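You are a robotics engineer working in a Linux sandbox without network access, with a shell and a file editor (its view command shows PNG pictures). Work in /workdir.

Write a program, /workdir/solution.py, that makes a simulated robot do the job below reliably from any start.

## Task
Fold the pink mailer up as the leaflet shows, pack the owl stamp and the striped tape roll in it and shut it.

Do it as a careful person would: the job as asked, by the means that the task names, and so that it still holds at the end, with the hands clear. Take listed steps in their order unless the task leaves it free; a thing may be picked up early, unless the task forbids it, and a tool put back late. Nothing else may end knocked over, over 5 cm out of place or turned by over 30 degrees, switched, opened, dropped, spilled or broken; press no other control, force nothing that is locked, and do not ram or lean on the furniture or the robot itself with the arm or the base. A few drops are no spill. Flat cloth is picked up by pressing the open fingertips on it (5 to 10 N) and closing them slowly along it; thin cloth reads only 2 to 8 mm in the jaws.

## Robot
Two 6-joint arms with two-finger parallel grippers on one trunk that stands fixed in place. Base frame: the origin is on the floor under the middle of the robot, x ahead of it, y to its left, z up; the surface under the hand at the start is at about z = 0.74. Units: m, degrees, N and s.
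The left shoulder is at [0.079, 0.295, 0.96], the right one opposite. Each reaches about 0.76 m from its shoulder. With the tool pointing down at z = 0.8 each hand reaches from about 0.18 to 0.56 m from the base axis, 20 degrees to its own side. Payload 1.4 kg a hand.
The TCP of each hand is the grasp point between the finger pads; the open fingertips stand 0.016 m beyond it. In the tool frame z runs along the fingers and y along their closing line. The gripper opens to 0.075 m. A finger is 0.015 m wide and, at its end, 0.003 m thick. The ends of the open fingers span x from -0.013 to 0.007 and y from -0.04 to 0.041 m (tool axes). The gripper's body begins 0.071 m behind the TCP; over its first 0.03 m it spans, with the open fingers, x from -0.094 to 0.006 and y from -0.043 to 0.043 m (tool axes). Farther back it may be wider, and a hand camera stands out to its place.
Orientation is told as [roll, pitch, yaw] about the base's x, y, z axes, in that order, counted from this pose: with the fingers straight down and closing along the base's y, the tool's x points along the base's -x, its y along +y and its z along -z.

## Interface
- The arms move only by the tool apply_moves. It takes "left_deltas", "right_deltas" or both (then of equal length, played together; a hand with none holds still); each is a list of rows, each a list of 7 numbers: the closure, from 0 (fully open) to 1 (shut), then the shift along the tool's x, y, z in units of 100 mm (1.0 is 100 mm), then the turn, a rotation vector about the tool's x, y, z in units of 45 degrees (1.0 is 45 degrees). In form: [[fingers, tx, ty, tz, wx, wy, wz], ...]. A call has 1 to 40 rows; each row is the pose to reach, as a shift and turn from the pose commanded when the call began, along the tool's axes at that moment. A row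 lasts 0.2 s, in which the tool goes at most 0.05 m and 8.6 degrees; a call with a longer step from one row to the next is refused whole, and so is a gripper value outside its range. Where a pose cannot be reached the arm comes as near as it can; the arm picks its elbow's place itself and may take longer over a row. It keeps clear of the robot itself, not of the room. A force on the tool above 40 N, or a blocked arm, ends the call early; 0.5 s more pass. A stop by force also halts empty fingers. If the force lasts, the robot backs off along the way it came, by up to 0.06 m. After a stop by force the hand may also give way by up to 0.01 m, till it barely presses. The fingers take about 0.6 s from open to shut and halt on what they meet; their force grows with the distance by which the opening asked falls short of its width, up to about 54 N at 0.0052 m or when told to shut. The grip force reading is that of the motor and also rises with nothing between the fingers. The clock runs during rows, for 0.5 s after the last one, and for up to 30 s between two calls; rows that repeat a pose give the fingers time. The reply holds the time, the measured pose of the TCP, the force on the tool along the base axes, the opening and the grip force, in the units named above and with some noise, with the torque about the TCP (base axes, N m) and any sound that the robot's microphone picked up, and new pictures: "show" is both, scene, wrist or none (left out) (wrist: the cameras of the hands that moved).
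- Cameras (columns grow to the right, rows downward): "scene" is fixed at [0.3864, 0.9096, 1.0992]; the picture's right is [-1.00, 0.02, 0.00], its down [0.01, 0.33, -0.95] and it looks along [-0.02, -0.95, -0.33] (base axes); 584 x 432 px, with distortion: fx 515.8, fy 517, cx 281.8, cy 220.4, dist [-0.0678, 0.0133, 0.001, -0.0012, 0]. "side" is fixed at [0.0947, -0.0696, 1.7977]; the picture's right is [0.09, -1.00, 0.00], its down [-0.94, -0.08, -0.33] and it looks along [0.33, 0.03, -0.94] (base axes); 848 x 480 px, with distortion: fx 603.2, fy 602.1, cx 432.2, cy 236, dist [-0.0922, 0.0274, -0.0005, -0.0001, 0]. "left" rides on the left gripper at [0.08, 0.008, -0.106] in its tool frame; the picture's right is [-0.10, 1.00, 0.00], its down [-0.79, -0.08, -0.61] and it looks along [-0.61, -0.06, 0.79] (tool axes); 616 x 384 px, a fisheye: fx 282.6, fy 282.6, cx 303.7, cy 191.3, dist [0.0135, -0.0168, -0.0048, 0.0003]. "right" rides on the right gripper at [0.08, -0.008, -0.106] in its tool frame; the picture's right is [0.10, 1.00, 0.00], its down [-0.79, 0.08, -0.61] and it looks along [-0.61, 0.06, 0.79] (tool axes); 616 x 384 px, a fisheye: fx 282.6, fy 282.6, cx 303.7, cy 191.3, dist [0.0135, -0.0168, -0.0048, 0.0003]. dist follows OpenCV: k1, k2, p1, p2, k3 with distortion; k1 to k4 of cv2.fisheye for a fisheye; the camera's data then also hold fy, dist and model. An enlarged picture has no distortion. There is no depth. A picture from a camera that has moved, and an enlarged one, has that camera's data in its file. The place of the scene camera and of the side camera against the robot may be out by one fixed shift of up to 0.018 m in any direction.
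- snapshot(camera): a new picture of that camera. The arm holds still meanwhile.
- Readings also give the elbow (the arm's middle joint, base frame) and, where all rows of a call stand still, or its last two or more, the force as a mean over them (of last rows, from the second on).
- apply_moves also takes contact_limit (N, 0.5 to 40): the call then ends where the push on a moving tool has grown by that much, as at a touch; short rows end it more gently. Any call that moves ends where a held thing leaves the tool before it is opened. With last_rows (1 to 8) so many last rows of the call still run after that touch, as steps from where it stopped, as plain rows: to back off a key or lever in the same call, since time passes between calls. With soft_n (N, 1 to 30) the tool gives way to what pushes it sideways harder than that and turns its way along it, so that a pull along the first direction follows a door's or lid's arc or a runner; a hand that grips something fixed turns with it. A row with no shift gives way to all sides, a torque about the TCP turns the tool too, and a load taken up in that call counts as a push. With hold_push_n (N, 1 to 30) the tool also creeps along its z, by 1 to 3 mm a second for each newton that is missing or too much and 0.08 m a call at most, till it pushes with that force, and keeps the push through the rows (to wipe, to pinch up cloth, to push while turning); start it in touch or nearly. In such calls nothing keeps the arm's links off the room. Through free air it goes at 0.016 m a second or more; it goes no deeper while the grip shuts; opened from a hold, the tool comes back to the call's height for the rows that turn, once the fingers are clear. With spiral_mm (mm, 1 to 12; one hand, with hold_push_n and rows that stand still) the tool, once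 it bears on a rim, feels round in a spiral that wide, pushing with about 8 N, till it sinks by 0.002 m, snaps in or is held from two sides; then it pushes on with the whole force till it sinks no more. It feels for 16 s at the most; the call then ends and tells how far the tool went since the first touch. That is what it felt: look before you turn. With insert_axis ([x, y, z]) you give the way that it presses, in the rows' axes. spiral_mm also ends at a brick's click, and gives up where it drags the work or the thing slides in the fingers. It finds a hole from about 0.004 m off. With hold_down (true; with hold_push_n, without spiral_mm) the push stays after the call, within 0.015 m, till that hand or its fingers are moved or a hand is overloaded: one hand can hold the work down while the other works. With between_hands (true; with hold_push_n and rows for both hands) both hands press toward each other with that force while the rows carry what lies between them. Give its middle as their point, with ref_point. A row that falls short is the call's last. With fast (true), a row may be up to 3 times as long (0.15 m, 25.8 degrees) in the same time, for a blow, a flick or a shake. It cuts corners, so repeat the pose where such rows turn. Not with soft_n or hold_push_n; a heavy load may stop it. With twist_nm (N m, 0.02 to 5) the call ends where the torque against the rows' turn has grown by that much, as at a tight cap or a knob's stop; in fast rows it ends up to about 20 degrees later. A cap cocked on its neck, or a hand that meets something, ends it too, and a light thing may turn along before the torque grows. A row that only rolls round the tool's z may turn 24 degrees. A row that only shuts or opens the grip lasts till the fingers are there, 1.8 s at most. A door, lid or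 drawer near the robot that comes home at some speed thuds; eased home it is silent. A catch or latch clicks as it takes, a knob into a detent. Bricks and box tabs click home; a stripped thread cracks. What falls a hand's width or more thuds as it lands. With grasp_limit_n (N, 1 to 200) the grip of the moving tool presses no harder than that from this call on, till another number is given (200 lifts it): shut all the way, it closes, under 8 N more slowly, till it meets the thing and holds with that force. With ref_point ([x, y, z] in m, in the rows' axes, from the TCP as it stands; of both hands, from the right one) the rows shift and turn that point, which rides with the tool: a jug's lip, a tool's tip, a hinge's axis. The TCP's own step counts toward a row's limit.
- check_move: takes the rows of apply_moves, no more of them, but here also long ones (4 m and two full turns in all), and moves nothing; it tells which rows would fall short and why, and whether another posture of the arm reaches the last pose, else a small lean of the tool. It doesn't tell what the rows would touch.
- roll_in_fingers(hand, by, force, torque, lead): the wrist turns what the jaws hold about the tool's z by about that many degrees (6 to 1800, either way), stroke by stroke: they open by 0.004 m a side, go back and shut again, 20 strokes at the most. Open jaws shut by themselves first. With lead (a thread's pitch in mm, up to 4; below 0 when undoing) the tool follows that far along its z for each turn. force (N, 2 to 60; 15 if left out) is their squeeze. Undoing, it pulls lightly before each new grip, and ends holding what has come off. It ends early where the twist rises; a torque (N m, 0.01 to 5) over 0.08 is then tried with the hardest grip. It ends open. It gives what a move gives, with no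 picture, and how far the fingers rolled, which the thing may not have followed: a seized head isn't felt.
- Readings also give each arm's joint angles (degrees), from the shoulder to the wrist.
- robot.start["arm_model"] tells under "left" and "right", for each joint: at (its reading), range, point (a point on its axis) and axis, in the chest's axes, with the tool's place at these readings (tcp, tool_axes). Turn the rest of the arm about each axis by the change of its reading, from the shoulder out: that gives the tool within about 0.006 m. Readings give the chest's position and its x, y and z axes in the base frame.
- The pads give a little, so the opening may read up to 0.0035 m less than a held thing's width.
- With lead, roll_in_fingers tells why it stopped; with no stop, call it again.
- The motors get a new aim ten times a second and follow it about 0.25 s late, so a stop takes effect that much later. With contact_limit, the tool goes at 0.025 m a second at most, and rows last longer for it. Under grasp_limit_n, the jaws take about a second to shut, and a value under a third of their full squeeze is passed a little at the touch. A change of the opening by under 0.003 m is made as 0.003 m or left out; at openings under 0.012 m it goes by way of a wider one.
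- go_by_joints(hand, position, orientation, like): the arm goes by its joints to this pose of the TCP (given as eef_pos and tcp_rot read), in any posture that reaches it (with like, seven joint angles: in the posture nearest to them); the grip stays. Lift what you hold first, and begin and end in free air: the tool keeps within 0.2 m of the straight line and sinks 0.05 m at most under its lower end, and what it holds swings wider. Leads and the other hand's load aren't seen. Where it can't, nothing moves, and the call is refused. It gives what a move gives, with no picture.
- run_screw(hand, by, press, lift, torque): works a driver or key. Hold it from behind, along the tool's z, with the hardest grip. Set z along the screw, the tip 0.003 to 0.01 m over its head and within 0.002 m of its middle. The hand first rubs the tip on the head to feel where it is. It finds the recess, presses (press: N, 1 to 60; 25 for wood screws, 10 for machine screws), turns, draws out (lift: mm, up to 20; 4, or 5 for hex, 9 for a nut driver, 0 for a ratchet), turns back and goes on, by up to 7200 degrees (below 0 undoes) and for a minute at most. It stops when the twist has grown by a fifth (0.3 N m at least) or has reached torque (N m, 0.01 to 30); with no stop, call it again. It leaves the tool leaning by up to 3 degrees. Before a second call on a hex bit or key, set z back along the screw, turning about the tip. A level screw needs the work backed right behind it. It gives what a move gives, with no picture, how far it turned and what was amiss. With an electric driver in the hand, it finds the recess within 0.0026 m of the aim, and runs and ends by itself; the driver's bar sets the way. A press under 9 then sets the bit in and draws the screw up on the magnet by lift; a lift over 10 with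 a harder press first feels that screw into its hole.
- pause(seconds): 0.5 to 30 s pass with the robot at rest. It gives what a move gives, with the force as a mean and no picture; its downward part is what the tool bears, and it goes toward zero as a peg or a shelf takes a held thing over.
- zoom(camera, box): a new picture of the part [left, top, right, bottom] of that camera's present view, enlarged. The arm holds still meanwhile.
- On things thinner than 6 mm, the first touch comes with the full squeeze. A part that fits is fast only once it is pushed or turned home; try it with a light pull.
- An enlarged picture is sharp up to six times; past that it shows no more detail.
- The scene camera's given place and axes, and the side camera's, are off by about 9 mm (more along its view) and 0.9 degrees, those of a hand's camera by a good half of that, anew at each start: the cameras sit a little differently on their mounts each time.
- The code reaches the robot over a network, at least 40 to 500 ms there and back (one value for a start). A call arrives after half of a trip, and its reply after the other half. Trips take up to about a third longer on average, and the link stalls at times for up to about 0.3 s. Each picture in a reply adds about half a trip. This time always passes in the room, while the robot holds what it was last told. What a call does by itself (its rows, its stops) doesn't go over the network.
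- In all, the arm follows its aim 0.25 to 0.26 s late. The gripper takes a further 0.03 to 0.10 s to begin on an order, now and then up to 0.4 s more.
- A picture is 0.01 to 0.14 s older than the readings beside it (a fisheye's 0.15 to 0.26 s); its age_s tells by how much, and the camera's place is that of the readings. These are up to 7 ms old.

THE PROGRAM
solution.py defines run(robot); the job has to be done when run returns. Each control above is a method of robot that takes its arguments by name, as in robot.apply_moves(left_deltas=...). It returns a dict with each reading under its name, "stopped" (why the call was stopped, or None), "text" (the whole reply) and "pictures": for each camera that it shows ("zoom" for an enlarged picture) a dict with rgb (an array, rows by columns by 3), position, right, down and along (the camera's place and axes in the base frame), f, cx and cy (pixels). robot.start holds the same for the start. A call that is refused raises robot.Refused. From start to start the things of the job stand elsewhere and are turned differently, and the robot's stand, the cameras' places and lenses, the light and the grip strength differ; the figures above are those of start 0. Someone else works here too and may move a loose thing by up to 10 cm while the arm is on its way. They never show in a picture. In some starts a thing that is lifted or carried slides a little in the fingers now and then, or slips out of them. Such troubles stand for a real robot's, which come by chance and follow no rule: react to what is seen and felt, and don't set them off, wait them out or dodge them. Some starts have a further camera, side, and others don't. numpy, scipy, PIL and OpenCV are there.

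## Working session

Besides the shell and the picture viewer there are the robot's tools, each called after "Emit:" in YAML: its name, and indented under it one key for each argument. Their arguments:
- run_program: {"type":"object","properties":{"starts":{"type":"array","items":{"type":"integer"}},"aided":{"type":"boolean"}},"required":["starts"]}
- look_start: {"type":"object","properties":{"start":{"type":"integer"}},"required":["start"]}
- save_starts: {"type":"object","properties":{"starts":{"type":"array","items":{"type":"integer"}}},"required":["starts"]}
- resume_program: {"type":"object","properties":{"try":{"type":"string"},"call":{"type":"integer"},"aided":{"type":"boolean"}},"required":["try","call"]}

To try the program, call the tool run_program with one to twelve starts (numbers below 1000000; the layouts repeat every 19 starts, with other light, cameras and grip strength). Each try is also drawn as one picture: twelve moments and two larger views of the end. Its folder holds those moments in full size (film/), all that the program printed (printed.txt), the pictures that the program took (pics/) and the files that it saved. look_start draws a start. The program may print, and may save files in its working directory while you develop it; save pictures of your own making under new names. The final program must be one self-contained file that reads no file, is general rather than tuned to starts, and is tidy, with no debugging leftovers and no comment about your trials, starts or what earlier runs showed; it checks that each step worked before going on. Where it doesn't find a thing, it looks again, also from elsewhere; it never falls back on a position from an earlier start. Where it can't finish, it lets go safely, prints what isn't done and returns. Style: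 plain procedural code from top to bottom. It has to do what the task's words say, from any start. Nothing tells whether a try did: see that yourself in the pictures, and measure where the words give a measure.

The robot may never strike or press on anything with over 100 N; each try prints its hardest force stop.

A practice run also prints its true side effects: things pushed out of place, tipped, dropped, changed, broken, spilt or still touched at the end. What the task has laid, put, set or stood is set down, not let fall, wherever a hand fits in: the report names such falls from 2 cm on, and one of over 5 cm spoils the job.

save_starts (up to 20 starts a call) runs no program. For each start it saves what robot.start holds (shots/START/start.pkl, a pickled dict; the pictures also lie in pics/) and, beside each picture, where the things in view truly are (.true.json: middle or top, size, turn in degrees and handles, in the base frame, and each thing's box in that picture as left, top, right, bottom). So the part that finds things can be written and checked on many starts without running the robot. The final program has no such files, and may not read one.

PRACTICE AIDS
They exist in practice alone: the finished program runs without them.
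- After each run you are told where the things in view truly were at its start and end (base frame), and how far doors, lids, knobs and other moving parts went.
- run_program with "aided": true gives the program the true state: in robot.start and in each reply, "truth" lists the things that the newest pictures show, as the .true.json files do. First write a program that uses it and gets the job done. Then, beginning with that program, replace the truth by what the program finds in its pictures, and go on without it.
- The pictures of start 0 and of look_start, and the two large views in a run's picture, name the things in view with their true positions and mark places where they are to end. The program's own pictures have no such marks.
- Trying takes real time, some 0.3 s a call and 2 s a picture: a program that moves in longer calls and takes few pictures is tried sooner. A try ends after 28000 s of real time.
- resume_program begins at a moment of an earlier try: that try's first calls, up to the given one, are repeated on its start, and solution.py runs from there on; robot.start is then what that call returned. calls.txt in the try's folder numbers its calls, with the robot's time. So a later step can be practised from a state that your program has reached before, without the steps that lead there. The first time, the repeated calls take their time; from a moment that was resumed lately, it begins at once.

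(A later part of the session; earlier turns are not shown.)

```bash
cd /workdir/dev/p; cat dry.py; cat main.py; cat mk.sh; cat rs.py
```

```text
# dry run of the built solution.py on a perfect kinematic robot: checks planning only.  dry.py start...
import sys,pickle,json,glob,time,os
import numpy as np
from scipy.spatial.transform import Rotation as Rot
from types import SimpleNamespace
src=open('/workdir/solution.py').read(); rooms=pickle.load(open('/workdir/dev/p/rooms.pkl','rb')); os.chdir('/tmp')
class Refused(Exception): pass
class Fake:
    Refused=Refused
    def __init__(s,n):
        s.start=pickle.load(open('/workdir/shots/%d/start.pkl'%n,'rb'))
        s.r={k:v for k,v in s.start.items() if k not in('pictures','truth')}; s.r['text']=''; s.r['stopped']=None
    def apply_moves(s,**k):
        s.r=dict(s.r); n=0
        for h in G['HANDS']:
            if h+'_deltas' in k:
                R=np.array(k[h+'_deltas']); n=len(R); assert n<=40 and R[:,0].min()>=0 and R[:,0].max()<=1,R[:,0]
                M=[np.eye(4)]+[G['T'](r[1:4]/10,G['rotv'](np.radians(r[4:]*45))) for r in R]
                for a,b in zip(M,M[1:]):
                    d=G['apart'](a,b); assert d[0]<=0.05 and d[1]<=8.6,d
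                P=S.command[h]@M[-1]; q=G['ik'](h,P)[0]
                s.r[h+'_eef_pos']=P[:3,3]; s.r[h+'_tcp_rot']=Rot.from_matrix(P[:3,:3]*[-1,1,-1]).as_euler('xyz',degrees=True)
                s.r[h+'_joint angles']=np.insert(q,2,0); s.r[h+'_opening']=0.075*(1-R[-1,0])
        s.r['text']='click'; s.r['time_s']+=0.2*n+0.6; return s.r
    def pause(s,seconds): s.r['time_s']+=seconds; return s.r
for n in map(int,sys.argv[1:]):
    G={}; exec(src,G); G['TOFILE']=0; S=G['S']; D=G['D']; room=rooms[n]; t0=time.time(); print('=== start',n)
    def survey():
        S.box=G['flat_pose'](*room['box']); S.edge=pickle.load(open('/workdir/dev/p/edges.pkl','rb'))[n]; S.places.update({k:v for k,v in room.items() if k!='box'}); G['furnish']()
    def overview():
        for h in G['HANDS']: G['park'](h)
    def find_item(views,name,middle,span): S.places.setdefault(name,np.array(middle,float)); return True
    def line(t,*a):
        if 'MARK' in t and os.environ.get('V'): print(t,'t%.0f'%S.last['time_s'])
    def note(r):
        S.last=r; S.clicks+=1; return r
    def go_line(o,old=G['go_line']):
        if os.environ.get('V'): old(o)
        elif o.make.__name__ not in('press_ways','clamp_ways'): print(' %s:%s%.0f/%.0f'%(o.make.__name__[:3],o.hand[0],min(o.room,getattr(S,'room',1))*1000,o.cost*1000),end='')
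    G.update(survey=survey,overview=overview,find_tray=lambda v:None,find_item=find_item,look=lambda *a,**k:True,take_in=lambda *a,**k:True,picture=lambda *a,**k:None,dump=lambda:None,line=line,retrim=lambda *a:0.,holds=lambda *a:True,note=note,go_line=go_line)
    G['run'](Fake(n)); print('sim %.0f real %.0f'%(S.last['time_s'],time.time()-t0),flush=True)


# ---------------------------------------------------------------- the job

def recover():
    """Frees the hands and takes a fresh look at the mailer and at the folds that were being made."""
    free_hands()
    for h in HANDS:
        park(h)
    loosen(0.015, 5)
    if not look(*HANDS, *S.fixed, folds=S.folds):
        raise Trouble('the mailer is not to be seen')


def insist(what, action, left_to_do):
    """Repeats an action on what is left of a step till nothing is."""
    S.tried = []
    for _ in range(2 * len(left_to_do()) + 4):
        if not left_to_do():
            break
        try:
            action(left_to_do())
            mark(what)  #D
        except (Trouble, S.robot.Refused) as trouble:
            print('Trying again to %s: %s' % (what, trouble))
            troubled()  #D
            recover()
    if left_to_do():
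        raise Trouble('could not %s' % what)


def short_of(angle, names):
    return lambda: [name for name in names if S.angles[name] < angle]


def lid_work():
    flaps = short_of(84, WINGS)() + short_of(40, ['tuck flap'])()
    return [] if S.shut else flaps * int(S.angles['lid'] < 60) + ['lid']


def finish_lid(names):
    """The wings come first, also if one has been pushed open again, then the tuck flap and then the lid itself."""
    if names[0] in WINGS:
        curl([name for name in names if name in WINGS])
    elif names[0] == 'tuck flap':
        bend_tuck()
    else:
        shut_lid()


STEPS = [('lift the back ears', flip, short_of(9, BACK_EARS)),
         ('fold the back ears', sweep, short_of(78, BACK_EARS)),
         ('lift the front and side flaps', flip, short_of(9, ['front wall', *INNER_WALLS])),
         ('crease the back wall', crease_back_wall, short_of(38, ['back wall'])),
         ('fold the front wall up', sweep, short_of(83, ['front wall'])),
         ('fold the front ears in', curl, short_of(78, FRONT_EARS)),
         ('lock the sides', roll_side, lambda: [side for side in SIDE if side not in S.locked]),
         ('pack the stamp and the tape', pack, lambda: [name for name in ITEMS if name not in S.packed]),
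         ('shut the lid', finish_lid, lid_work)]


def run(robot):
    set_up(robot)
    steps = list(STEPS)
    try:
        survey()
        while steps:
            insist(*steps[0])
            steps.pop(0)
    except (Trouble, robot.Refused) as trouble:
        print('Stopped: %s. Still to do: %s.' % (trouble, ', '.join(step[0] for step in steps)))
        free_hands()
    for h in HANDS:
        with suppress(Trouble, robot.Refused):
            park(h)
#!/bin/bash
cd /workdir/dev/p; cat core.py model.py vis.py world.py find.py see.py place.py ops.py pack.py main.py dbg.py > /workdir/solution.py; echo TOFILE=1 >> /workdir/solution.py; for a in "$@"; do if [ -f "$a" ]; then cat "$a"; else echo "$a"; fi >> /workdir/solution.py; done; python3 -m py_compile /workdir/solution.py
# usage: rs.py RUN call [setting ...] -> builds solution.py for a resume at the mark at that call (no call: lists the marks)
import sys,pickle,glob,zlib,base64,subprocess
a=sys.argv[1:]; d=sorted(glob.glob('/workdir/runs/'+a[0]+'*'))[-1]; marks=pickle.load(open(d+'/marks.pkl','rb'))
if len(a)<2: print(d,{c:m[0] for c,m in marks.items()}); sys.exit()
subprocess.run(['./mk.sh',*a[2:]],cwd='/workdir/dev/p',check=True)
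open('/workdir/solution.py','a').write('SAVED=%r\nSAVED_CALL=%s\n'%(base64.b64encode(zlib.compress(pickle.dumps(marks[int(a[1])]))),a[1])); print(d.split('/')[-1],'call',a[1],marks[int(a[1])][0])
```

```bash
cd /workdir/dev/p; cat world.py; wc -l *.py; tail -30 /workdir/runs/063_start113/calls.txt; ls /workdir/runs/063_start113 /workdir/runs/063_start113/pics | tail -40
```

```text
# ---------------------------------------------------------------- keeping track

SLOTS = {name: slice(6 * i, 6 * i + 6) for i, name in enumerate(('box', 'left', 'right', 'scene', 'side'))}
FIRST_HINGE = 30
STATES = FIRST_HINGE + len(HINGES)
ROUGH = 50
FAINT = 4


def set_up(robot):
    """The filter holds the mailer's place and folds, the arms' joint offsets and the fixed cameras' errors."""
    S.robot, S.last = robot, robot.start
    read_arms(robot.start)
    S.command = {h: reading(h) for h in HANDS}
    S.grip = {h: float(np.clip(1 - robot.start[h + '_opening'] / (2 * HALF_OPEN), 0, 1)) for h in HANDS}
    S.fixed = {k: pic for k, pic in robot.start['pictures'].items() if k not in HANDS}
    S.angles, S.offset = dict.fromkeys(HINGES, 0.), {k: np.zeros(6) for k in list(SLOTS)[1:]}
    S.box, S.holding, S.things = T([0.4, 0.1, TABLE], rot(UP, -90)), dict.fromkeys(HANDS), cKDTree(NOTHING)
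    S.seen_at, S.trim = {h: joints(h) for h in HANDS}, {h: np.zeros(6) for h in HANDS}
    S.mount = {h: find_mount(h, robot.start) for h in HANDS}
    arm, camera = np.radians([0.8, 0.8, 0.8, 2.5, 2.5, 3.5]), np.repeat([0.012, np.radians(0.8)], 3)
    S.spread = np.diag(np.r_[0.02, 0.02, 0.002, 1e-4, 1e-4, 0.05, arm, arm, camera, camera, np.full(len(HINGES), 0.002)] ** 2)


def loosen(shift, turn):
    """The mailer may have slid by about this much, and the folds that are not locked may have given a little."""
    S.spread[[0, 1, 5], [0, 1, 5]] += np.array([shift, shift, np.radians(turn)]) ** 2
    for i, name in enumerate(HINGES, FIRST_HINGE):
        if abs(S.angles[name]) > 5 and ('lid' in name or name.split()[0] not in S.locked):
            S.spread[i, i] += np.radians(1.5) ** 2


def expect(name, angle, spread):
    i = FIRST_HINGE + HINGES.index(name)
    S.spread[i, :] = S.spread[:, i] = 0
    S.spread[i, i], S.angles[name] = np.radians(spread) ** 2, float(angle)


def place_camera(view):
    if view.name in HANDS:
        camera = true_pose(view.name, view.reply) @ S.mount[view.name]
    else:
        camera = nudged(given_pose(view.pic), S.offset[view.name])
    view.camera = nudged(camera, view.error)


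def view_of(name, pic, reply):
    arms = [balls(h, joints(h, reply) + S.offset[h], 1 - reply[h + '_opening'] / (2 * HALF_OPEN))[0] for h in HANDS]
    view = SimpleNamespace(name=name, pic=pic, reply=reply, features=features(pic), error=np.zeros(6), guess=None, arms=np.concatenate(arms))
    place_camera(view)
    return view


def picture(name, middle=(0, 0.02, 0.03), radius=0.2):
    """A new view; that of a fixed camera is enlarged round a point in the mailer's frame."""
    if name in HANDS:
        return view_of(name, note(S.robot.snapshot(camera=name))['pictures'][name], S.last)
    pic, point = S.fixed[name], apply(S.box, middle)
    size = np.array(pic['rgb'].shape[1::-1])
    half = np.minimum(pic['f'] * radius / np.linalg.norm(point - pic['position']) * size / size[1], size / 2)
    centre = np.clip(project(pic, nudged(given_pose(pic), S.offset[name]), point)[0], half, size - half)
    return view_of(name, note(S.robot.zoom(camera=name, box=[int(x) for x in (*centre - half, *centre + half)]))['pictures']['zoom'], S.last)


def edge_rows(view, reach, columns, own):
    """The misfits of the mailer's edges in a view, and how they change with what the filter holds."""
    e = visible_edges(view, S.box, S.angles)
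    if not len(e.points):
        return None
    scale = np.clip(np.median(np.linalg.norm(e.slopes, axis=(1, 2))) / 1800, 0.6, 2)
    if reach > ROUGH:
        offset, weight = np.sum((project(view.pic, S.box @ view.guess, e.points) - e.at) * e.normal, 1), np.full(len(e.at), 0.2)
    else:
        offset, weight = match_edges(view, e, max(3, int(reach * scale)), reach > 10)
    g, P = np.einsum('ni,nij->nj', e.normal, e.slopes), e.points
    J = np.zeros((len(P), columns))
    J[:, SLOTS['box']] = np.c_[g, np.cross(P - S.box[:3, 3], g)]
    J[:, own] = J[:, SLOTS[view.name]] = -np.c_[g, np.cross(P - view.camera[:3, 3], g)]
    if view.name in HANDS:
        _, axes, points = fk(view.name, joints(view.name, view.reply) + S.offset[view.name])
        J[:, SLOTS[view.name]] = np.array([-np.cross(P - p, g) @ a for a, p in zip(axes[0], points[0])]).T
    for k, name in enumerate(HINGES):
        M, p = e.frames[name], PANELS[name]
        J[:, FIRST_HINGE + k] = MOVES_WITH[e.panel, k] * (np.cross(P - apply(M, p.hinge), g) @ M[:3, :3] @ p.axis)
    noise = np.hypot(0.6, np.linalg.norm(g, axis=1) * np.where(e.crease, 0.0012, 0.0005))
    return J, offset, weight, noise, np.maximum(noise * 1.5, reach * scale / 5)


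def age_offsets(h):
    """An arm's joint offsets change as it moves."""
    moved, S.seen_at[h] = min(np.linalg.norm(joints(h) - S.seen_at[h]), 90), joints(h)
    S.spread[SLOTS[h], SLOTS[h]] += np.diag(np.radians(np.array([0.3, 0.5, 0.5, 1, 1, 1]) * (0.03 + moved / 150)) ** 2)


def observe(views, reaches):
    """One filter update from some views, with edges sought within ever fewer pixels."""
    n, own = STATES + 6 * len(views), [slice(STATES + 6 * j, STATES + 6 * j + 6) for j in range(len(views))]
    prior = np.diag(np.r_[np.zeros(STATES), np.tile(np.repeat([0.0003, 0.001], 3), len(views)) ** -2])
    prior[:STATES, :STATES] = np.linalg.inv(S.spread)
    x = np.zeros(n)
    for reach in reaches:
        rows = [r for r in (edge_rows(view, reach, n, slot) for view, slot in zip(views, own)) if r]
        if not rows:
            return
        (J, offset, weight, noise, tolerance), dx = map(np.concatenate, zip(*rows)), np.zeros(n)
        for i in range(6):
            w = weight / (1 + ((offset - J @ dx) / (tolerance * max(1, 3 - i))) ** 2) ** 2 / noise ** 2 / 6
            information = J.T @ (J * w[:, None]) + prior
            dx = np.linalg.solve(information, J.T @ (w * offset) - prior @ x)
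        x += dx
        S.box = nudged(S.box, dx)
        for name in S.offset:
            S.offset[name] = S.offset[name] + (np.degrees if name in HANDS else np.asarray)(dx[SLOTS[name]])
        for name, change in zip(HINGES, np.degrees(dx[FIRST_HINGE:])):
            S.angles[name] += change
        for view, slot in zip(views, own):
            view.error = view.error + dx[slot]
            place_camera(view)
    spread = np.linalg.inv(information)[:STATES, :STATES]
    S.spread = (spread + spread.T) / 2


def agreement(view, angles, name, rim):
    """How much of a flap's outline shows in a view if the folds stand at these angles; edges on the rim of the rest count for little."""
    e = visible_edges(view, S.box, angles, MOVES_WITH[:, HINGES.index(name)])
    if not len(e.points):
        return 0.
    offset, weight = match_edges(view, e, 4)
    fit = weight * np.exp(-0.5 * (offset / 2.5) ** 2) * (1 - 0.8 * sample(rim, e.at[None])[0])
    return np.where(e.free, fit, 0.5 * fit - 0.1)[~e.crease].sum()


def silhouette(view, angles, names):
    """The pixels of a view that some panels cover."""
    frames, mask = panel_frames(S.box, angles), np.zeros(view.features.shape[:2], np.uint8)
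    for name in names:
        cv2.fillPoly(mask, [project(view.pic, view.camera, apply(frames[name], PANELS[name].rim)).clip(-5000, 5000).round().astype(np.int32)], 1)
    return mask


def scan(views, name, candidates):
    """Finds which of some settings of a flap's folds shows best, by its outline and by the pink that it adds to the mailer's."""
    settings, edges, area = [{**S.angles, **angles} for angles in candidates], 0, 0
    for view in views:
        square_cm = (view.pic['f'] * 0.01 / np.linalg.norm(view.camera[:3, 3] - S.box[:3, 3] - 0.05 * UP)) ** 2
        rest = silhouette(view, S.angles, set(PANELS) - set(carried(name)))
        pink, rim = cue(view, 'pink') * (1 - rest) / square_cm, cv2.morphologyEx(rest, cv2.MORPH_GRADIENT, np.ones((9, 9), np.uint8))
        edges = edges + np.array([agreement(view, angles, name, rim) for angles in settings])
        area = area + np.array([cv2.mean(pink * silhouette(view, angles, carried(name)))[0] * pink.size for angles in settings])
    expected = np.exp(-0.5 * np.array([sum((a - S.angles[k]) ** 2 for k, a in angles.items()) for angles in candidates]) / 10 ** 2)
    top = np.argmax(edges + area + 6 * expected)
    for k, angle in candidates[top].items():
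        expect(k, angle if edges[top] > FAINT else S.angles[k], 3)
    S.seen = {**getattr(S, 'seen', {}), name: edges[top]}  #D
   494 core.py
    84 dbg.py
    41 dry.py
    16 e1.py
     9 edges.py
    25 ev1.py
    38 ev2.py
    16 ev3.py
    32 ev4.py
    14 ev5.py
    31 fake.py
    15 feas.py
   125 find.py
     7 head.py
    13 lib.py
    35 m1.py
    75 main.py
   103 model.py
   519 ops.py
   142 pack.py
   161 place.py
    33 plans.py
    20 rep.py
     6 rs.py
   169 see.py
     4 sub.py
     9 t1.py
     6 t2.py
   148 vis.py
   156 world.py
    35 x1.py
    13 x2.py
     8 x3.py
    13 x4.py
     3 x5.py
  2618 total
831 1363.7 s snapshot
832 1363.9 s snapshot
833 1364.6 s snapshot
834 1364.8 s snapshot
835 1364.9 s zoom
836 1365.1 s zoom
837 1365.6 s snapshot
838 1365.8 s snapshot
839 1366.0 s snapshot
840 1366.2 s snapshot
841 1366.7 s snapshot
842 1366.9 s snapshot
843 1367.1 s zoom
844 1367.3 s zoom
845 1367.8 s snapshot
846 1368.0 s snapshot
847 1368.2 s snapshot
848 1368.4 s snapshot
849 1369.1 s snapshot
850 1369.3 s snapshot
851 1369.5 s zoom
852 1369.6 s zoom
853 1370.1 s snapshot
854 1370.3 s snapshot
855 1370.5 s snapshot
856 1370.6 s snapshot
857 1371.3 s snapshot
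858 1371.4 s snapshot
859 1371.6 s zoom
860 1371.7 s zoom
896_left.json
896_left.png
897_right.json
897_right.png
898_zoom.json
898_zoom.png
899_zoom.json
899_zoom.png
900_scene.json
900_scene.png
901_side.json
901_side.png
902_left.json
902_left.png
903_right.json
903_right.png
904_left.json
904_left.png
905_right.json
905_right.png
906_zoom.json
906_zoom.png
907_zoom.json
907_zoom.png
908_scene.json
908_scene.png
909_side.json
909_side.png
910_left.json
910_left.png
911_right.json
911_right.png
912_left.json
912_left.png
913_right.json
913_right.png
914_zoom.json
914_zoom.png
915_zoom.json
915_zoom.png
```

```bash
cd /workdir/dev/p; cat core.py
```

```text
import re
from contextlib import suppress
from copy import deepcopy
from itertools import product
from types import SimpleNamespace

import cv2
import numpy as np
from scipy.spatial import cKDTree
from scipy.spatial.distance import cdist
from scipy.spatial.transform import Rotation as Rot

HANDS = ('left', 'right')
OTHER = {'left': 'right', 'right': 'left'}
SIDE = {'left': -1, 'right': 1}
TABLE = 0.74
U, V, UP = np.eye(3)
NO_FORCE, NOTHING = np.zeros(3), np.zeros((0, 3))
S = SimpleNamespace(carrying=None, clicks=0, places={}, packed={}, locked=[], folds=(), tried=[], adrift=set(), shut=False)


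class Trouble(Exception):
    """A step did not go as planned."""


# ---------------------------------------------------------------- geometry

def unit(v):
    return np.asarray(v, float) / np.linalg.norm(v)


def cs(deg):
    return np.cos(np.radians(deg)), np.sin(np.radians(deg))


def rotv(v):
    return cv2.Rodrigues(np.asarray(v, float))[0]


def rot(axis, deg):
    return rotv(unit(axis) * np.radians(deg))


def logr(R):
    return Rot.from_matrix(R).as_rotvec()


def T(p, R):
    M = np.eye(4)
    M[:3, :3], M[:3, 3] = R, p
    return M


def apply(M, P):
    return np.asarray(P) @ M[:3, :3].T + M[:3, 3]


def frame(z, x):
    """Tool axes with the fingers along z and the tool's x as near to x as can be."""
    z = unit(z)
    x = unit(x - z * (np.asarray(x) @ z))
    return np.c_[x, np.cross(z, x), z]


def blend(A, B, t):
    return T(A[:3, 3] * (1 - t) + B[:3, 3] * t, A[:3, :3] @ rotv(logr(A[:3, :3].T @ B[:3, :3]) * t))


def apart(A, B):
    return np.linalg.norm(A[:3, 3] - B[:3, 3]), np.degrees(np.linalg.norm(logr(A[:3, :3].T @ B[:3, :3])))


# ---------------------------------------------------------------- the arms

JOINTS = [0, 1, 3, 4, 5, 6]
STIFFNESS = np.array([80, 80, 80, 10, 10, 10.])
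HALF_OPEN = 0.0375
MOST_LAG = 0.088
TIP = np.array([0.001, 0, 0.016])
PARKED = {'left': np.array([-25, -20, 90, 70, 80, -50.]), 'right': np.array([5, -20, 90, 70, 110, -40.])}


def chain(axes, points, tool, q):
    """Tool poses, joint axes and joint points for rows of joint angles."""
    q = np.radians(np.atleast_2d(q))
    R, p = np.tile(np.eye(3), (len(q), 1, 1)), np.zeros((len(q), 3))
    ax, pt = [], []
    for i in range(6):
        ax.append(R @ axes[i])
        pt.append(R @ points[i] + p)
        R = R @ Rot.from_rotvec(q[:, i:i + 1] * axes[i]).as_matrix()
        p = pt[-1] - R @ points[i]
    M = np.tile(np.eye(4), (len(q), 1, 1))
    M[:, :3, :3], M[:, :3, 3] = R, p
    return M @ tool, np.stack(ax, 1), np.stack(pt, 1)


def read_arms(start):
    """Both arm models, turned to all joints at zero."""
    S.arm = {}
    for h in HANDS:
        m, chest = start['arm_model'][h], np.array(start['chest position'])
        axes = np.array([unit(m['axis'][j]) for j in JOINTS])
        tool = T(m['tcp'] + chest, Rot.from_matrix(np.array(m['tool_axes']).T).as_matrix())
        M, ax, pt = chain(axes, np.array(m['point'])[JOINTS] + chest, tool, -np.array(m['at'])[JOINTS])
        S.arm[h] = SimpleNamespace(axes=ax[0], points=pt[0], tool=M[0], range=np.array(m['range'])[JOINTS])


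def fk(h, q):
    a = S.arm[h]
    return chain(a.axes, a.points, a.tool, q)


def ik(h, G):
    """Elbow-up joint angles for a stack of tool poses; out of reach, the elbow comes out overstretched."""
    a, s = S.arm[h], SIDE[h]
    P = a.points
    wrist = np.array([P[5, 0], P[0, 1], P[5, 2]])
    D = np.reshape(G, (-1, 4, 4)) @ np.linalg.inv(a.tool)
    W = D[:, :3, :3] @ wrist + D[:, :3, 3] - P[0]
    yaw = np.arctan2(W[:, 1], W[:, 0])
    M = Rot.from_rotvec(-yaw[:, None] * UP).as_matrix() @ D[:, :3, :3]
    pitch = np.arctan2(s * M[:, 0, 1], s * M[:, 2, 1])
    roll = np.arctan2(s * M[:, 1, 0], -s * M[:, 1, 2])
    upper, fore, link = [(b - c)[2] + 1j * (b - c)[0] for b, c in ((P[2], P[1]), (P[3], P[2]), (wrist, P[3]))]
    end = W[:, 2] + 1j * np.hypot(W[:, 0], W[:, 1]) - (P[1] - P[0]) @ [1j, 0, 1] - link * np.exp(1j * pitch)
    cosine = (abs(end) ** 2 - abs(upper) ** 2 - abs(fore) ** 2) / (2 * abs(upper) * abs(fore))
    elbow = np.arccos(np.clip(cosine, -1, 1)) - np.angle(fore / upper) - 2 * np.maximum(cosine - 1, 0)
    shoulder = np.angle(end / (upper + fore * np.exp(1j * elbow)))
    bend = np.angle(np.exp(1j * (pitch - shoulder - elbow)))
    return np.degrees(np.c_[s * yaw, shoulder, elbow, bend, np.arccos(np.clip(M[:, 1, 1], -1, 1)), roll])


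def joints(h, reply=None):
    return np.array((reply or S.last)[h + '_joint angles'])[JOINTS]


def reading(h, reply=None):
    r = reply or S.last
    return T(r[h + '_eef_pos'], Rot.from_euler('xyz', r[h + '_tcp_rot'], degrees=True).as_matrix() * [-1, 1, -1])


def true_pose(h, reply=None):
    """The tool's pose with the joint offsets that the cameras have found."""
    q = joints(h, reply)
    M = fk(h, [q, q + S.offset[h]])[0]
    return reading(h, reply) @ np.linalg.inv(M[0]) @ M[1]


def in_box(h, point=TIP):
    """Where a point of the tool is, in the mailer's frame."""
    return apply(np.linalg.inv(S.box) @ true_pose(h), point)


def way(place, R, grip, point=TIP, force=NO_FORCE):
    """A waypoint in the mailer's frame: the tool's point at that place, pushing with that force."""
    return SimpleNamespace(pose=T(place - R @ point, R), grip=grip, point=np.asarray(point), force=np.asarray(force, float))


def pushing(w, force):
    return SimpleNamespace(**{**vars(w), 'force': np.asarray(force, float)})


def shifted(w, by):
    return way(apply(w.pose, w.point) + by, w.pose[:3, :3], w.grip, w.point)


def swung(w, hinge, axis, angle):
    """A waypoint turned round a line; its force stays."""
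    R = rot(axis, angle)
    return SimpleNamespace(**{**vars(w), 'pose': T(hinge - R @ hinge, R) @ w.pose})


def grip_for(gap):
    return float(np.clip(1 - gap / (2 * HALF_OPEN), 0, 1))


def corner(R, toward, grip=1., finger=None):
    """The corner of the fingertips that leads in a direction."""
    y = HALF_OPEN * (1 - grip)
    ys = (-y - 0.0025, y + 0.0025) if finger is None else (finger * y, finger * (y + 0.0025))
    C = np.array(list(product((-0.0046, 0.0065), ys, [0.016])))
    lead = C @ R.T @ toward
    weight = np.exp((lead - lead.max()) / 0.0004)
    return weight @ C / weight.sum()


def stacked(ways):
    return SimpleNamespace(poses=np.array([w.pose for w in ways]), points=np.array([apply(w.pose, w.point) for w in ways]),
                           forces=np.array([w.force for w in ways]), grips=np.array([w.grip for w in ways]))


def aims(h, rows, box):
    """Joint angles at stacked waypoints, and the angles to command so that the soft joints give the forces there."""
    q = ik(h, box @ rows.poses)
    _, ax, pt = fk(h, q)
    torques = np.einsum('nji,ni->nj', np.cross(ax, apply(box, rows.points)[:, None] - pt), rows.forces @ box[:3, :3].T)
    return q, q - S.offset[h] + np.degrees(torques / STIFFNESS)


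# ---------------------------------------------------------------- room to move

FINGER_BALLS = np.array([(1, 1.5, 12, 4), (4, 4, -10, 5), (-16, 3, 0, 4), (-27, 5, -18, 6), (0, 8, -32, 9), (-48, 8, -34, 9),
                         (-70, 10, -46, 10), (-85, 11, -56, 10), (-4, 11, -56, 11), (-44, 11, -56, 11)]) / 1000
BODY_BALLS = np.array([(x, y, -83, 14) for x in (-8, -44, -80) for y in (-30, 0, 30)]
                      + [(-44, 0, -115, 29), (10, 0, -120, 10), (40, 0, -120, 10), (80, 0, -115, 20)]) / 1000
BALL_RADII = np.r_[np.tile(FINGER_BALLS[:, 3], 2), BODY_BALLS[:, 3], 0.045, 0.04, 0.04, 0.038, [0.033] * 4, 0.045, 0.05, [0.042] * 4]
EVERY_BALL = np.arange(len(BALL_RADII))
PAST_TIPS, BODY, ARM = np.delete(EVERY_BALL[:33], [0, 1, 2, 10, 11, 12]), EVERY_BALL[20:33], EVERY_BALL[33:]
BEAM = np.array([[-0.1, -0.42, 0.8], [0.16, 0.42, 0.86]])
SELF_GAP = 0.009
RIGHTMOST = -0.46
ROOMY = 0.02


def hand_balls(M, grip):
    """Centres of the spheres that stand for fingers, gripper and camera."""
    gap = HALF_OPEN * (1 - np.broadcast_to(grip, len(M)))[:, None, None] * V
    fingers = FINGER_BALLS[:, :3] + gap
    local = np.concatenate([fingers, fingers * [1, -1, 1], np.tile(BODY_BALLS[:, :3], (len(M), 1, 1))], 1)
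    return local @ M[:, :3, :3].transpose(0, 2, 1) + M[:, None, :3, 3]


def balls(h, q, grip):
    """The hand's spheres and those of wrist, forearm and upper arm."""
    M, ax, pt = fk(h, q)
    arm = [pt[:, j] + k * ax[:, j] for j, k in ((4, -0.026), (4, 0.02), (3, -0.02), (3, 0.02))]
    forearm = pt[:, 2] - pt[:, 3]
    arm += [pt[:, 3] + t * (0.94 * forearm + 0.23 * np.cross(ax[:, 2], forearm)) for t in np.linspace(0.2, 0.95, 5)]
    arm += [pt[:, 2] + t * (pt[:, 1] - pt[:, 2]) for t in np.linspace(0, 0.8, 5)]
    return np.concatenate([hand_balls(M, grip), np.stack(arm, 1)], 1)


def balls_now(h):
    return balls(h, np.array([joints(h) + S.offset[h], ik(h, S.command[h])[0]]), S.grip[h])


def joint_room(h, q):
    """Distance from the joints' ends, at 2 mm a degree, row by row."""
    lo, hi = S.arm[h].range.T
    return 0.002 * np.minimum(q - lo - [0, 0, 20, 0, 8, 0], hi - q - [0, 0, 0, 0, 8, 0]).min(-1)


def beam_room(B):
    out = np.maximum(BEAM[0] - B, B - BEAM[1])
    return (np.linalg.norm(np.maximum(out, 0), axis=-1) + np.minimum(out.max(-1), 0) - BALL_RADII).min(-1)


def wall_room(B):
    return (B[..., 1] - RIGHTMOST - BALL_RADII).min(-1)


def gaps(B, tree, which, floor=-np.inf):
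    """Distance of some of the spheres from a cloud of points and from a floor, row by row."""
    B = B[:, which]
    return (np.minimum(B[..., 2] - floor, tree.query(B, distance_upper_bound=0.1)[0]) - BALL_RADII[which]).min(-1)


def arm_room(A, B):
    """Distance between any of some poses of one arm and any of the other's."""
    return (cdist(A.reshape(-1, 3), B.reshape(-1, 3)) - np.tile(BALL_RADII, len(A))[:, None] - np.tile(BALL_RADII, len(B))).min()


def options(make, choices, card=NOTHING, handled=NOTHING, moved=NOTHING, hands=HANDS, most=150, least=0):
    """The ways of doing a step, in the mailer's frame, in which the hand clears the card.

    Only the fingers may touch what is handled; what is moved goes with the hand from the fourth waypoint on."""
    found, trees = [], [cKDTree(points) for points in (card, handled, moved)]
    for choice in choices:
        ways, cost = make(*choice)
        if ways:
            rows = stacked(ways)
            B = hand_balls(rows.poses, rows.grips)
            room = min(gaps(B, trees[0], PAST_TIPS, 0).min() + 0.006, gaps(B, trees[1], BODY).min(), gaps(B[:4], trees[2], PAST_TIPS).min() + 0.006)
            if room > least:
                found.append(SimpleNamespace(ways=ways, cost=cost + max(0, 0.014 - room), make=make, choice=choice))
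    found = sorted(found, key=lambda o: o.cost)[:most]
    return [SimpleNamespace(options=found, hands=hands, rows=stacked([w for o in found for w in o.ways]), card=cKDTree(np.r_[card, handled]),
                            owner=np.repeat(np.arange(len(found)), [len(o.ways) for o in found]))] if found else []


def label(h, o):
    return h, *filter(np.isscalar, o.choice)


def merit(room, cost):
    return min(room, ROOMY) + 0.15 * min(room, 0.05) - cost


def rated(groups, box, hands=HANDS):
    """The options that the arms can carry out with the mailer at this place, best first."""
    found = []
    for group, h in [(group, h) for group in groups for h in group.hands if h in hands]:
        rows, room = group.rows, np.full(len(group.options), np.inf)
        q, told = aims(h, rows, box)
        on_table = np.where(rows.forces[:, 2] < -5, apply(box, rows.points)[:, 0] - S.edge, 1)
        np.minimum.at(room, group.owner, np.min([joint_room(h, q - S.offset[h]), joint_room(h, told), on_table], 0))
        i = np.flatnonzero(room[group.owner] > 0)
        if not len(i):
            continue
        B, C = balls(h, q[i], rows.grips[i]), balls(h, told[i], rows.grips[i])
        lag = np.linalg.norm((fk(h, told[i] + S.offset[h])[0] - box @ rows.poses[i])[:, :3, 3], axis=1)
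        np.minimum.at(room, group.owner[i], np.min([
            beam_room(B), beam_room(C) - SELF_GAP, wall_room(B), 2 * (MOST_LAG - lag),
            gaps(B, S.things, EVERY_BALL) + 0.004, gaps(apply(np.linalg.inv(box), B), group.card, ARM, 0) + 0.006], 0))
        for k in np.flatnonzero(room > 0):
            own, o = group.owner[i] == k, group.options[k]
            cost = o.cost + 0.003 * S.tried.count(label(h, o))
            found.append(SimpleNamespace(**{**vars(o), 'cost': cost}, hand=h, room=room[k], balls=B[own], told=C[own]))
    return sorted(found, key=lambda o: -merit(o.room, o.cost))


def best(box, jobs):
    """The best way to do one of some jobs, each a pair of options for a working and (or None) a helping hand; None if there is none."""
    found, top, parked = None, -np.inf, {h: balls(h, PARKED[h], 0.) for h in HANDS}
    for workers, helpers in jobs:
        workers = rated(workers, box)[:40]
        helpers = helpers if helpers is None else rated(helpers, box, {OTHER[a.hand] for a in workers})
        for a in workers:
            idle = SimpleNamespace(room=1, cost=0, balls=parked[OTHER[a.hand]], told=parked[OTHER[a.hand]])
            for b in [idle] if helpers is None else [b for b in helpers if b.hand != a.hand][:30]:
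                room, cost = min(a.room, b.room), a.cost + b.cost
                if merit(room, cost) > top:
                    room = min(room, arm_room(a.balls[::2], b.balls[-1:]), arm_room(a.told[::-2], b.told[-1:]) - 0.005)
                if room > 0 and merit(room, cost) > top:
                    top = merit(room, cost)
                    found = SimpleNamespace(worker=a, helper=b, room=room, cost=cost, merit=top)
    return found


# ---------------------------------------------------------------- moving

def note(reply):
    if 'left_eef_pos' in reply:
        S.last = reply
    S.clicks += 'click' in reply['text']
    return reply


def play(poses, grips, **settings):
    """Sends commanded poses row by row; raises Trouble where the robot does not get through."""
    done, short, count = 0, 0, len(next(iter(poses.values())))
    while done < count:
        rows, part = {}, slice(done, done + 40)
        for h in poses:
            steps = np.linalg.inv(S.command[h]) @ np.array(poses[h][part])
            rows[h + '_deltas'] = np.c_[grips[h][part], steps[:, :3, 3] * 10, np.degrees(logr(steps[:, :3, :3])) / 45].tolist()
        reply = note(S.robot.apply_moves(**rows, **settings))
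        cut = re.search(r'(?:stopped in|as the arm can:) rows? (\d+)', reply['text'])
        done = min(count, done + (int(cut[1]) if cut else 40))
        for h in poses:
            S.command[h], S.grip[h] = poses[h][done - 1], grips[h][done - 1]
        if cut or reply['stopped']:
            S.adrift = set(HANDS)
        short += sum(map(float, re.findall(r'short by ([\d.]+) m', reply['text'])))
        if short > 0.015:
            raise Trouble('a pose is out of reach')
        if reply['stopped']:
            wanted, S.command = S.command, {h: reading(h) for h in HANDS}
            if S.carrying or 'left the tool' not in reply['stopped']:
                raise Trouble('a move was cut short: %s' % reply['stopped'])
            steps = np.linspace(0, 1, 5)[1:]
            play({h: [blend(S.command[h], wanted[h], t) for t in steps] for h in HANDS}, {h: [S.grip[h]] * len(steps) for h in HANDS})


def pin(h):
    """A call that is cut short leaves the commanded pose known only roughly; this sets it outright, in free air."""
    if h in S.adrift:
        angles = Rot.from_matrix(S.command[h][:3, :3] * [-1, 1, -1]).as_euler('xyz', degrees=True)
        with suppress(S.robot.Refused):
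            note(S.robot.go_by_joints(hand=h, position=S.command[h][:3, 3].tolist(), orientation=angles.tolist(), like=list(S.last[h + '_joint angles'])))
            S.adrift.remove(h)


def follow(step=0.02, turn=6., rest=0, limit=None, **ways):
    """Moves one or both hands through waypoints, together; step and turn are the most per row."""
    ways = {h: w if isinstance(w, list) else [w] for h, w in ways.items()}
    goals, poses, grips = {}, {}, {}
    for h, W in ways.items():
        q, told = aims(h, stacked(W), S.box)
        goals[h] = S.box @ np.array([w.pose for w in W]) @ np.linalg.inv(fk(h, q)[0]) @ fk(h, told + S.trim[h])[0]
        poses[h], grips[h] = [S.command[h]], [S.grip[h]]
    for k in range(max(map(len, ways.values()))):
        ends = {h: min(k, len(ways[h]) - 1) for h in ways}
        n = max(1, int(np.ceil(np.divide([apart(poses[h][-1], goals[h][ends[h]]) for h in ways], [step, turn]).max())))
        for h, j in ends.items():
            begin = poses[h][-1]
            poses[h] += [blend(begin, goals[h][j], (i + 1) / n) for i in range(n)]
            grips[h] += list(np.linspace(grips[h][-1], ways[h][j].grip, n + 1)[1:])
    play({h: p[1:] + p[-1:] * rest for h, p in poses.items()}, {h: g[1:] + g[-1:] * rest for h, g in grips.items()},
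         **({} if limit is None else {'grasp_limit_n': limit}))


def retrim(h, w, gain=1., most=3.):
    """Takes what the joints fall short of a waypoint into the next commands; gives the miss of its point."""
    short = aims(h, stacked([w]), S.box)[0][0] - ik(h, true_pose(h))[0]
    S.trim[h] = np.clip(S.trim[h] + gain * short, -most, most)
    return np.linalg.norm(in_box(h, w.point) - apply(w.pose, w.point))


def settle(h, w, within=0.001):
    """Brings a hand to a waypoint in free air, against the joints' friction."""
    for _ in range(4):
        follow(rest=1, **{h: w})
        if np.linalg.norm(in_box(h, w.point) - apply(w.pose, w.point)) < within:
            return
        retrim(h, w)


def track(h, ways, step=0.005, sticks=np.inf):
    """Follows waypoints one by one, making up for what the hand falls short of each; only in height where it pushes so hard that it sticks."""
    for w in ways:
        follow(step, 4, **{h: w})
        line('t %s' % np.round(apply(w.pose, w.point) * 1000), h, w.point)  #D
        aside = (in_box(h, w.point) - apply(w.pose, w.point)) * [1, 1, 0] * (np.linalg.norm(w.force) > sticks)
        if retrim(h, shifted(w, aside), 0.7, np.array([2.5, 2.5, 2.5, 7, 7, 7])) > 0.02:
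            raise Trouble('the %s hand is held up' % h)


def standing(h, grip=None):
    """The waypoint at which a hand stands."""
    here = np.linalg.inv(S.box) @ true_pose(h)
    return way(apply(here, TIP), here[:3, :3], S.grip[h] if grip is None else grip)


def draw_back(h, grip, back, up):
    """A hand stops pushing, opens where it stands and leaves backward and upward, as far as the robot's body lets it."""
    S.trim[h] = np.zeros(6)
    free = standing(h, grip)
    for share in (1, 0.7, 0.4, 0):
        out = [shifted(free, -back * share * t * free.pose[:3, 2] + up * z * UP) for t, z in ((0.7, 0.2), (1, 1))]
        q = aims(h, stacked(out), S.box)[1]
        if min(joint_room(h, q).min(), beam_room(balls(h, q, grip)).min() - SELF_GAP) > 0.003:
            break
    follow(0.005, **{h: standing(h)})
    follow(0.008, limit=None if S.carrying == h else 200, **{h: [free, free, free, *out]})


def joint_line(h, a, b):
    return np.linspace(a, b, 2 + int(max(np.abs(a - b).max() / 4, *np.divide(apart(*fk(h, [a, b])[0]), [0.015, 5]))))[1:]


def free_route(h, begin, end, grips):
    """The shortest roomy way between two postures; it may be tight only near its ends, and only if they are."""
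    card, other = cKDTree(apply(S.box, card_points(PANELS))), balls_now(OTHER[h])
    load = 0.035 * (S.carrying == h)

    def rooms(q):
        found = []
        for grip in grips:
            B = balls(h, q + S.offset[h], grip)
            things = [np.minimum(gaps(B, tree, EVERY_BALL, TABLE), tree.query(B[:, [0, 10]].mean(1))[0] - load) for tree in (card, S.things)]
            beam = np.minimum(beam_room(B), beam_room(balls(h, q, grip)) - SELF_GAP)
            found.append(np.c_[things[0], things[1], beam, wall_room(B), [arm_room(b[None], other) for b in B]])
        return np.min(found, 0), B[:, 0]

    (first, last), tips = rooms(np.array([begin, end]))

    def roomy(q, gain):
        room, tip = rooms(q)
        near = [at - 0.003 + gain * np.linalg.norm(tip - there, axis=1)[:, None] for at, there in zip((first, last), tips)]
        return (room >= np.minimum([0.03] + [ROOMY] * 4, np.minimum(*near))).all()

    dice, (lo, hi), centre = np.random.default_rng(0), S.arm[h].range.T, (begin + end) / 2
    middle = np.clip(centre + dice.normal(size=(400, 6)) * [20, 25, 20, 20, 20, 20] * dice.uniform(0.1, 1.2, (400, 1)), lo + 12, hi - 12)
    routes = [[begin, m, end] for m in [centre, *middle]]
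    routes += [r for r in ([begin, begin + m - centre, end + m - centre, end] for m in middle) if joint_room(h, np.array(r[1:3])).min() > 0.01]
    routes.sort(key=lambda r: np.linalg.norm(np.diff(r, axis=0) * [2, 2, 2, 1, 1, 0.5], axis=1).sum())
    for gain, route in product((0.3, 0.15, 0), routes):
        if roomy(np.array(route[1:-1]), gain):
            path = np.concatenate([joint_line(h, a, b) for a, b in zip(route, route[1:])])
            if roomy(path, gain):
                return path
    raise Trouble('no free way for the %s hand' % h)


def travel(h, goal, grip=None):
    """Takes a hand through free air to a waypoint, or to joint angles with a grip."""
    pin(h)
    S.trim[h] = np.zeros(6)
    end, grip = (aims(h, stacked([goal]), S.box)[1][0], goal.grip) if grip is None else (goal, grip)
    poses, M = [S.command[h]], fk(h, free_route(h, ik(h, S.command[h])[0], end, {grip, S.grip[h]}))[0]
    for here, ahead in zip(M, [*M[1:], None]):
        while (np.divide(apart(poses[-1], here), [0.045, 8.]) > 1).any():
            poses.append(blend(poses[-1], here, 0.9 / np.divide(apart(poses[-1], here), [0.045, 8.]).max()))
        if ahead is None or (np.divide(apart(poses[-1], ahead), [0.04, 8.]) > 1).any():
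            poses.append(here)
    poses = poses[1:] + poses[-1:]
    play({h: poses}, {h: [grip] * len(poses)})


def park(h):
    if apart(S.command[h], fk(h, PARKED[h])[0][0])[0] > 0.01:
        travel(h, PARKED[h], S.grip[h] if S.carrying == h else 0.)
```

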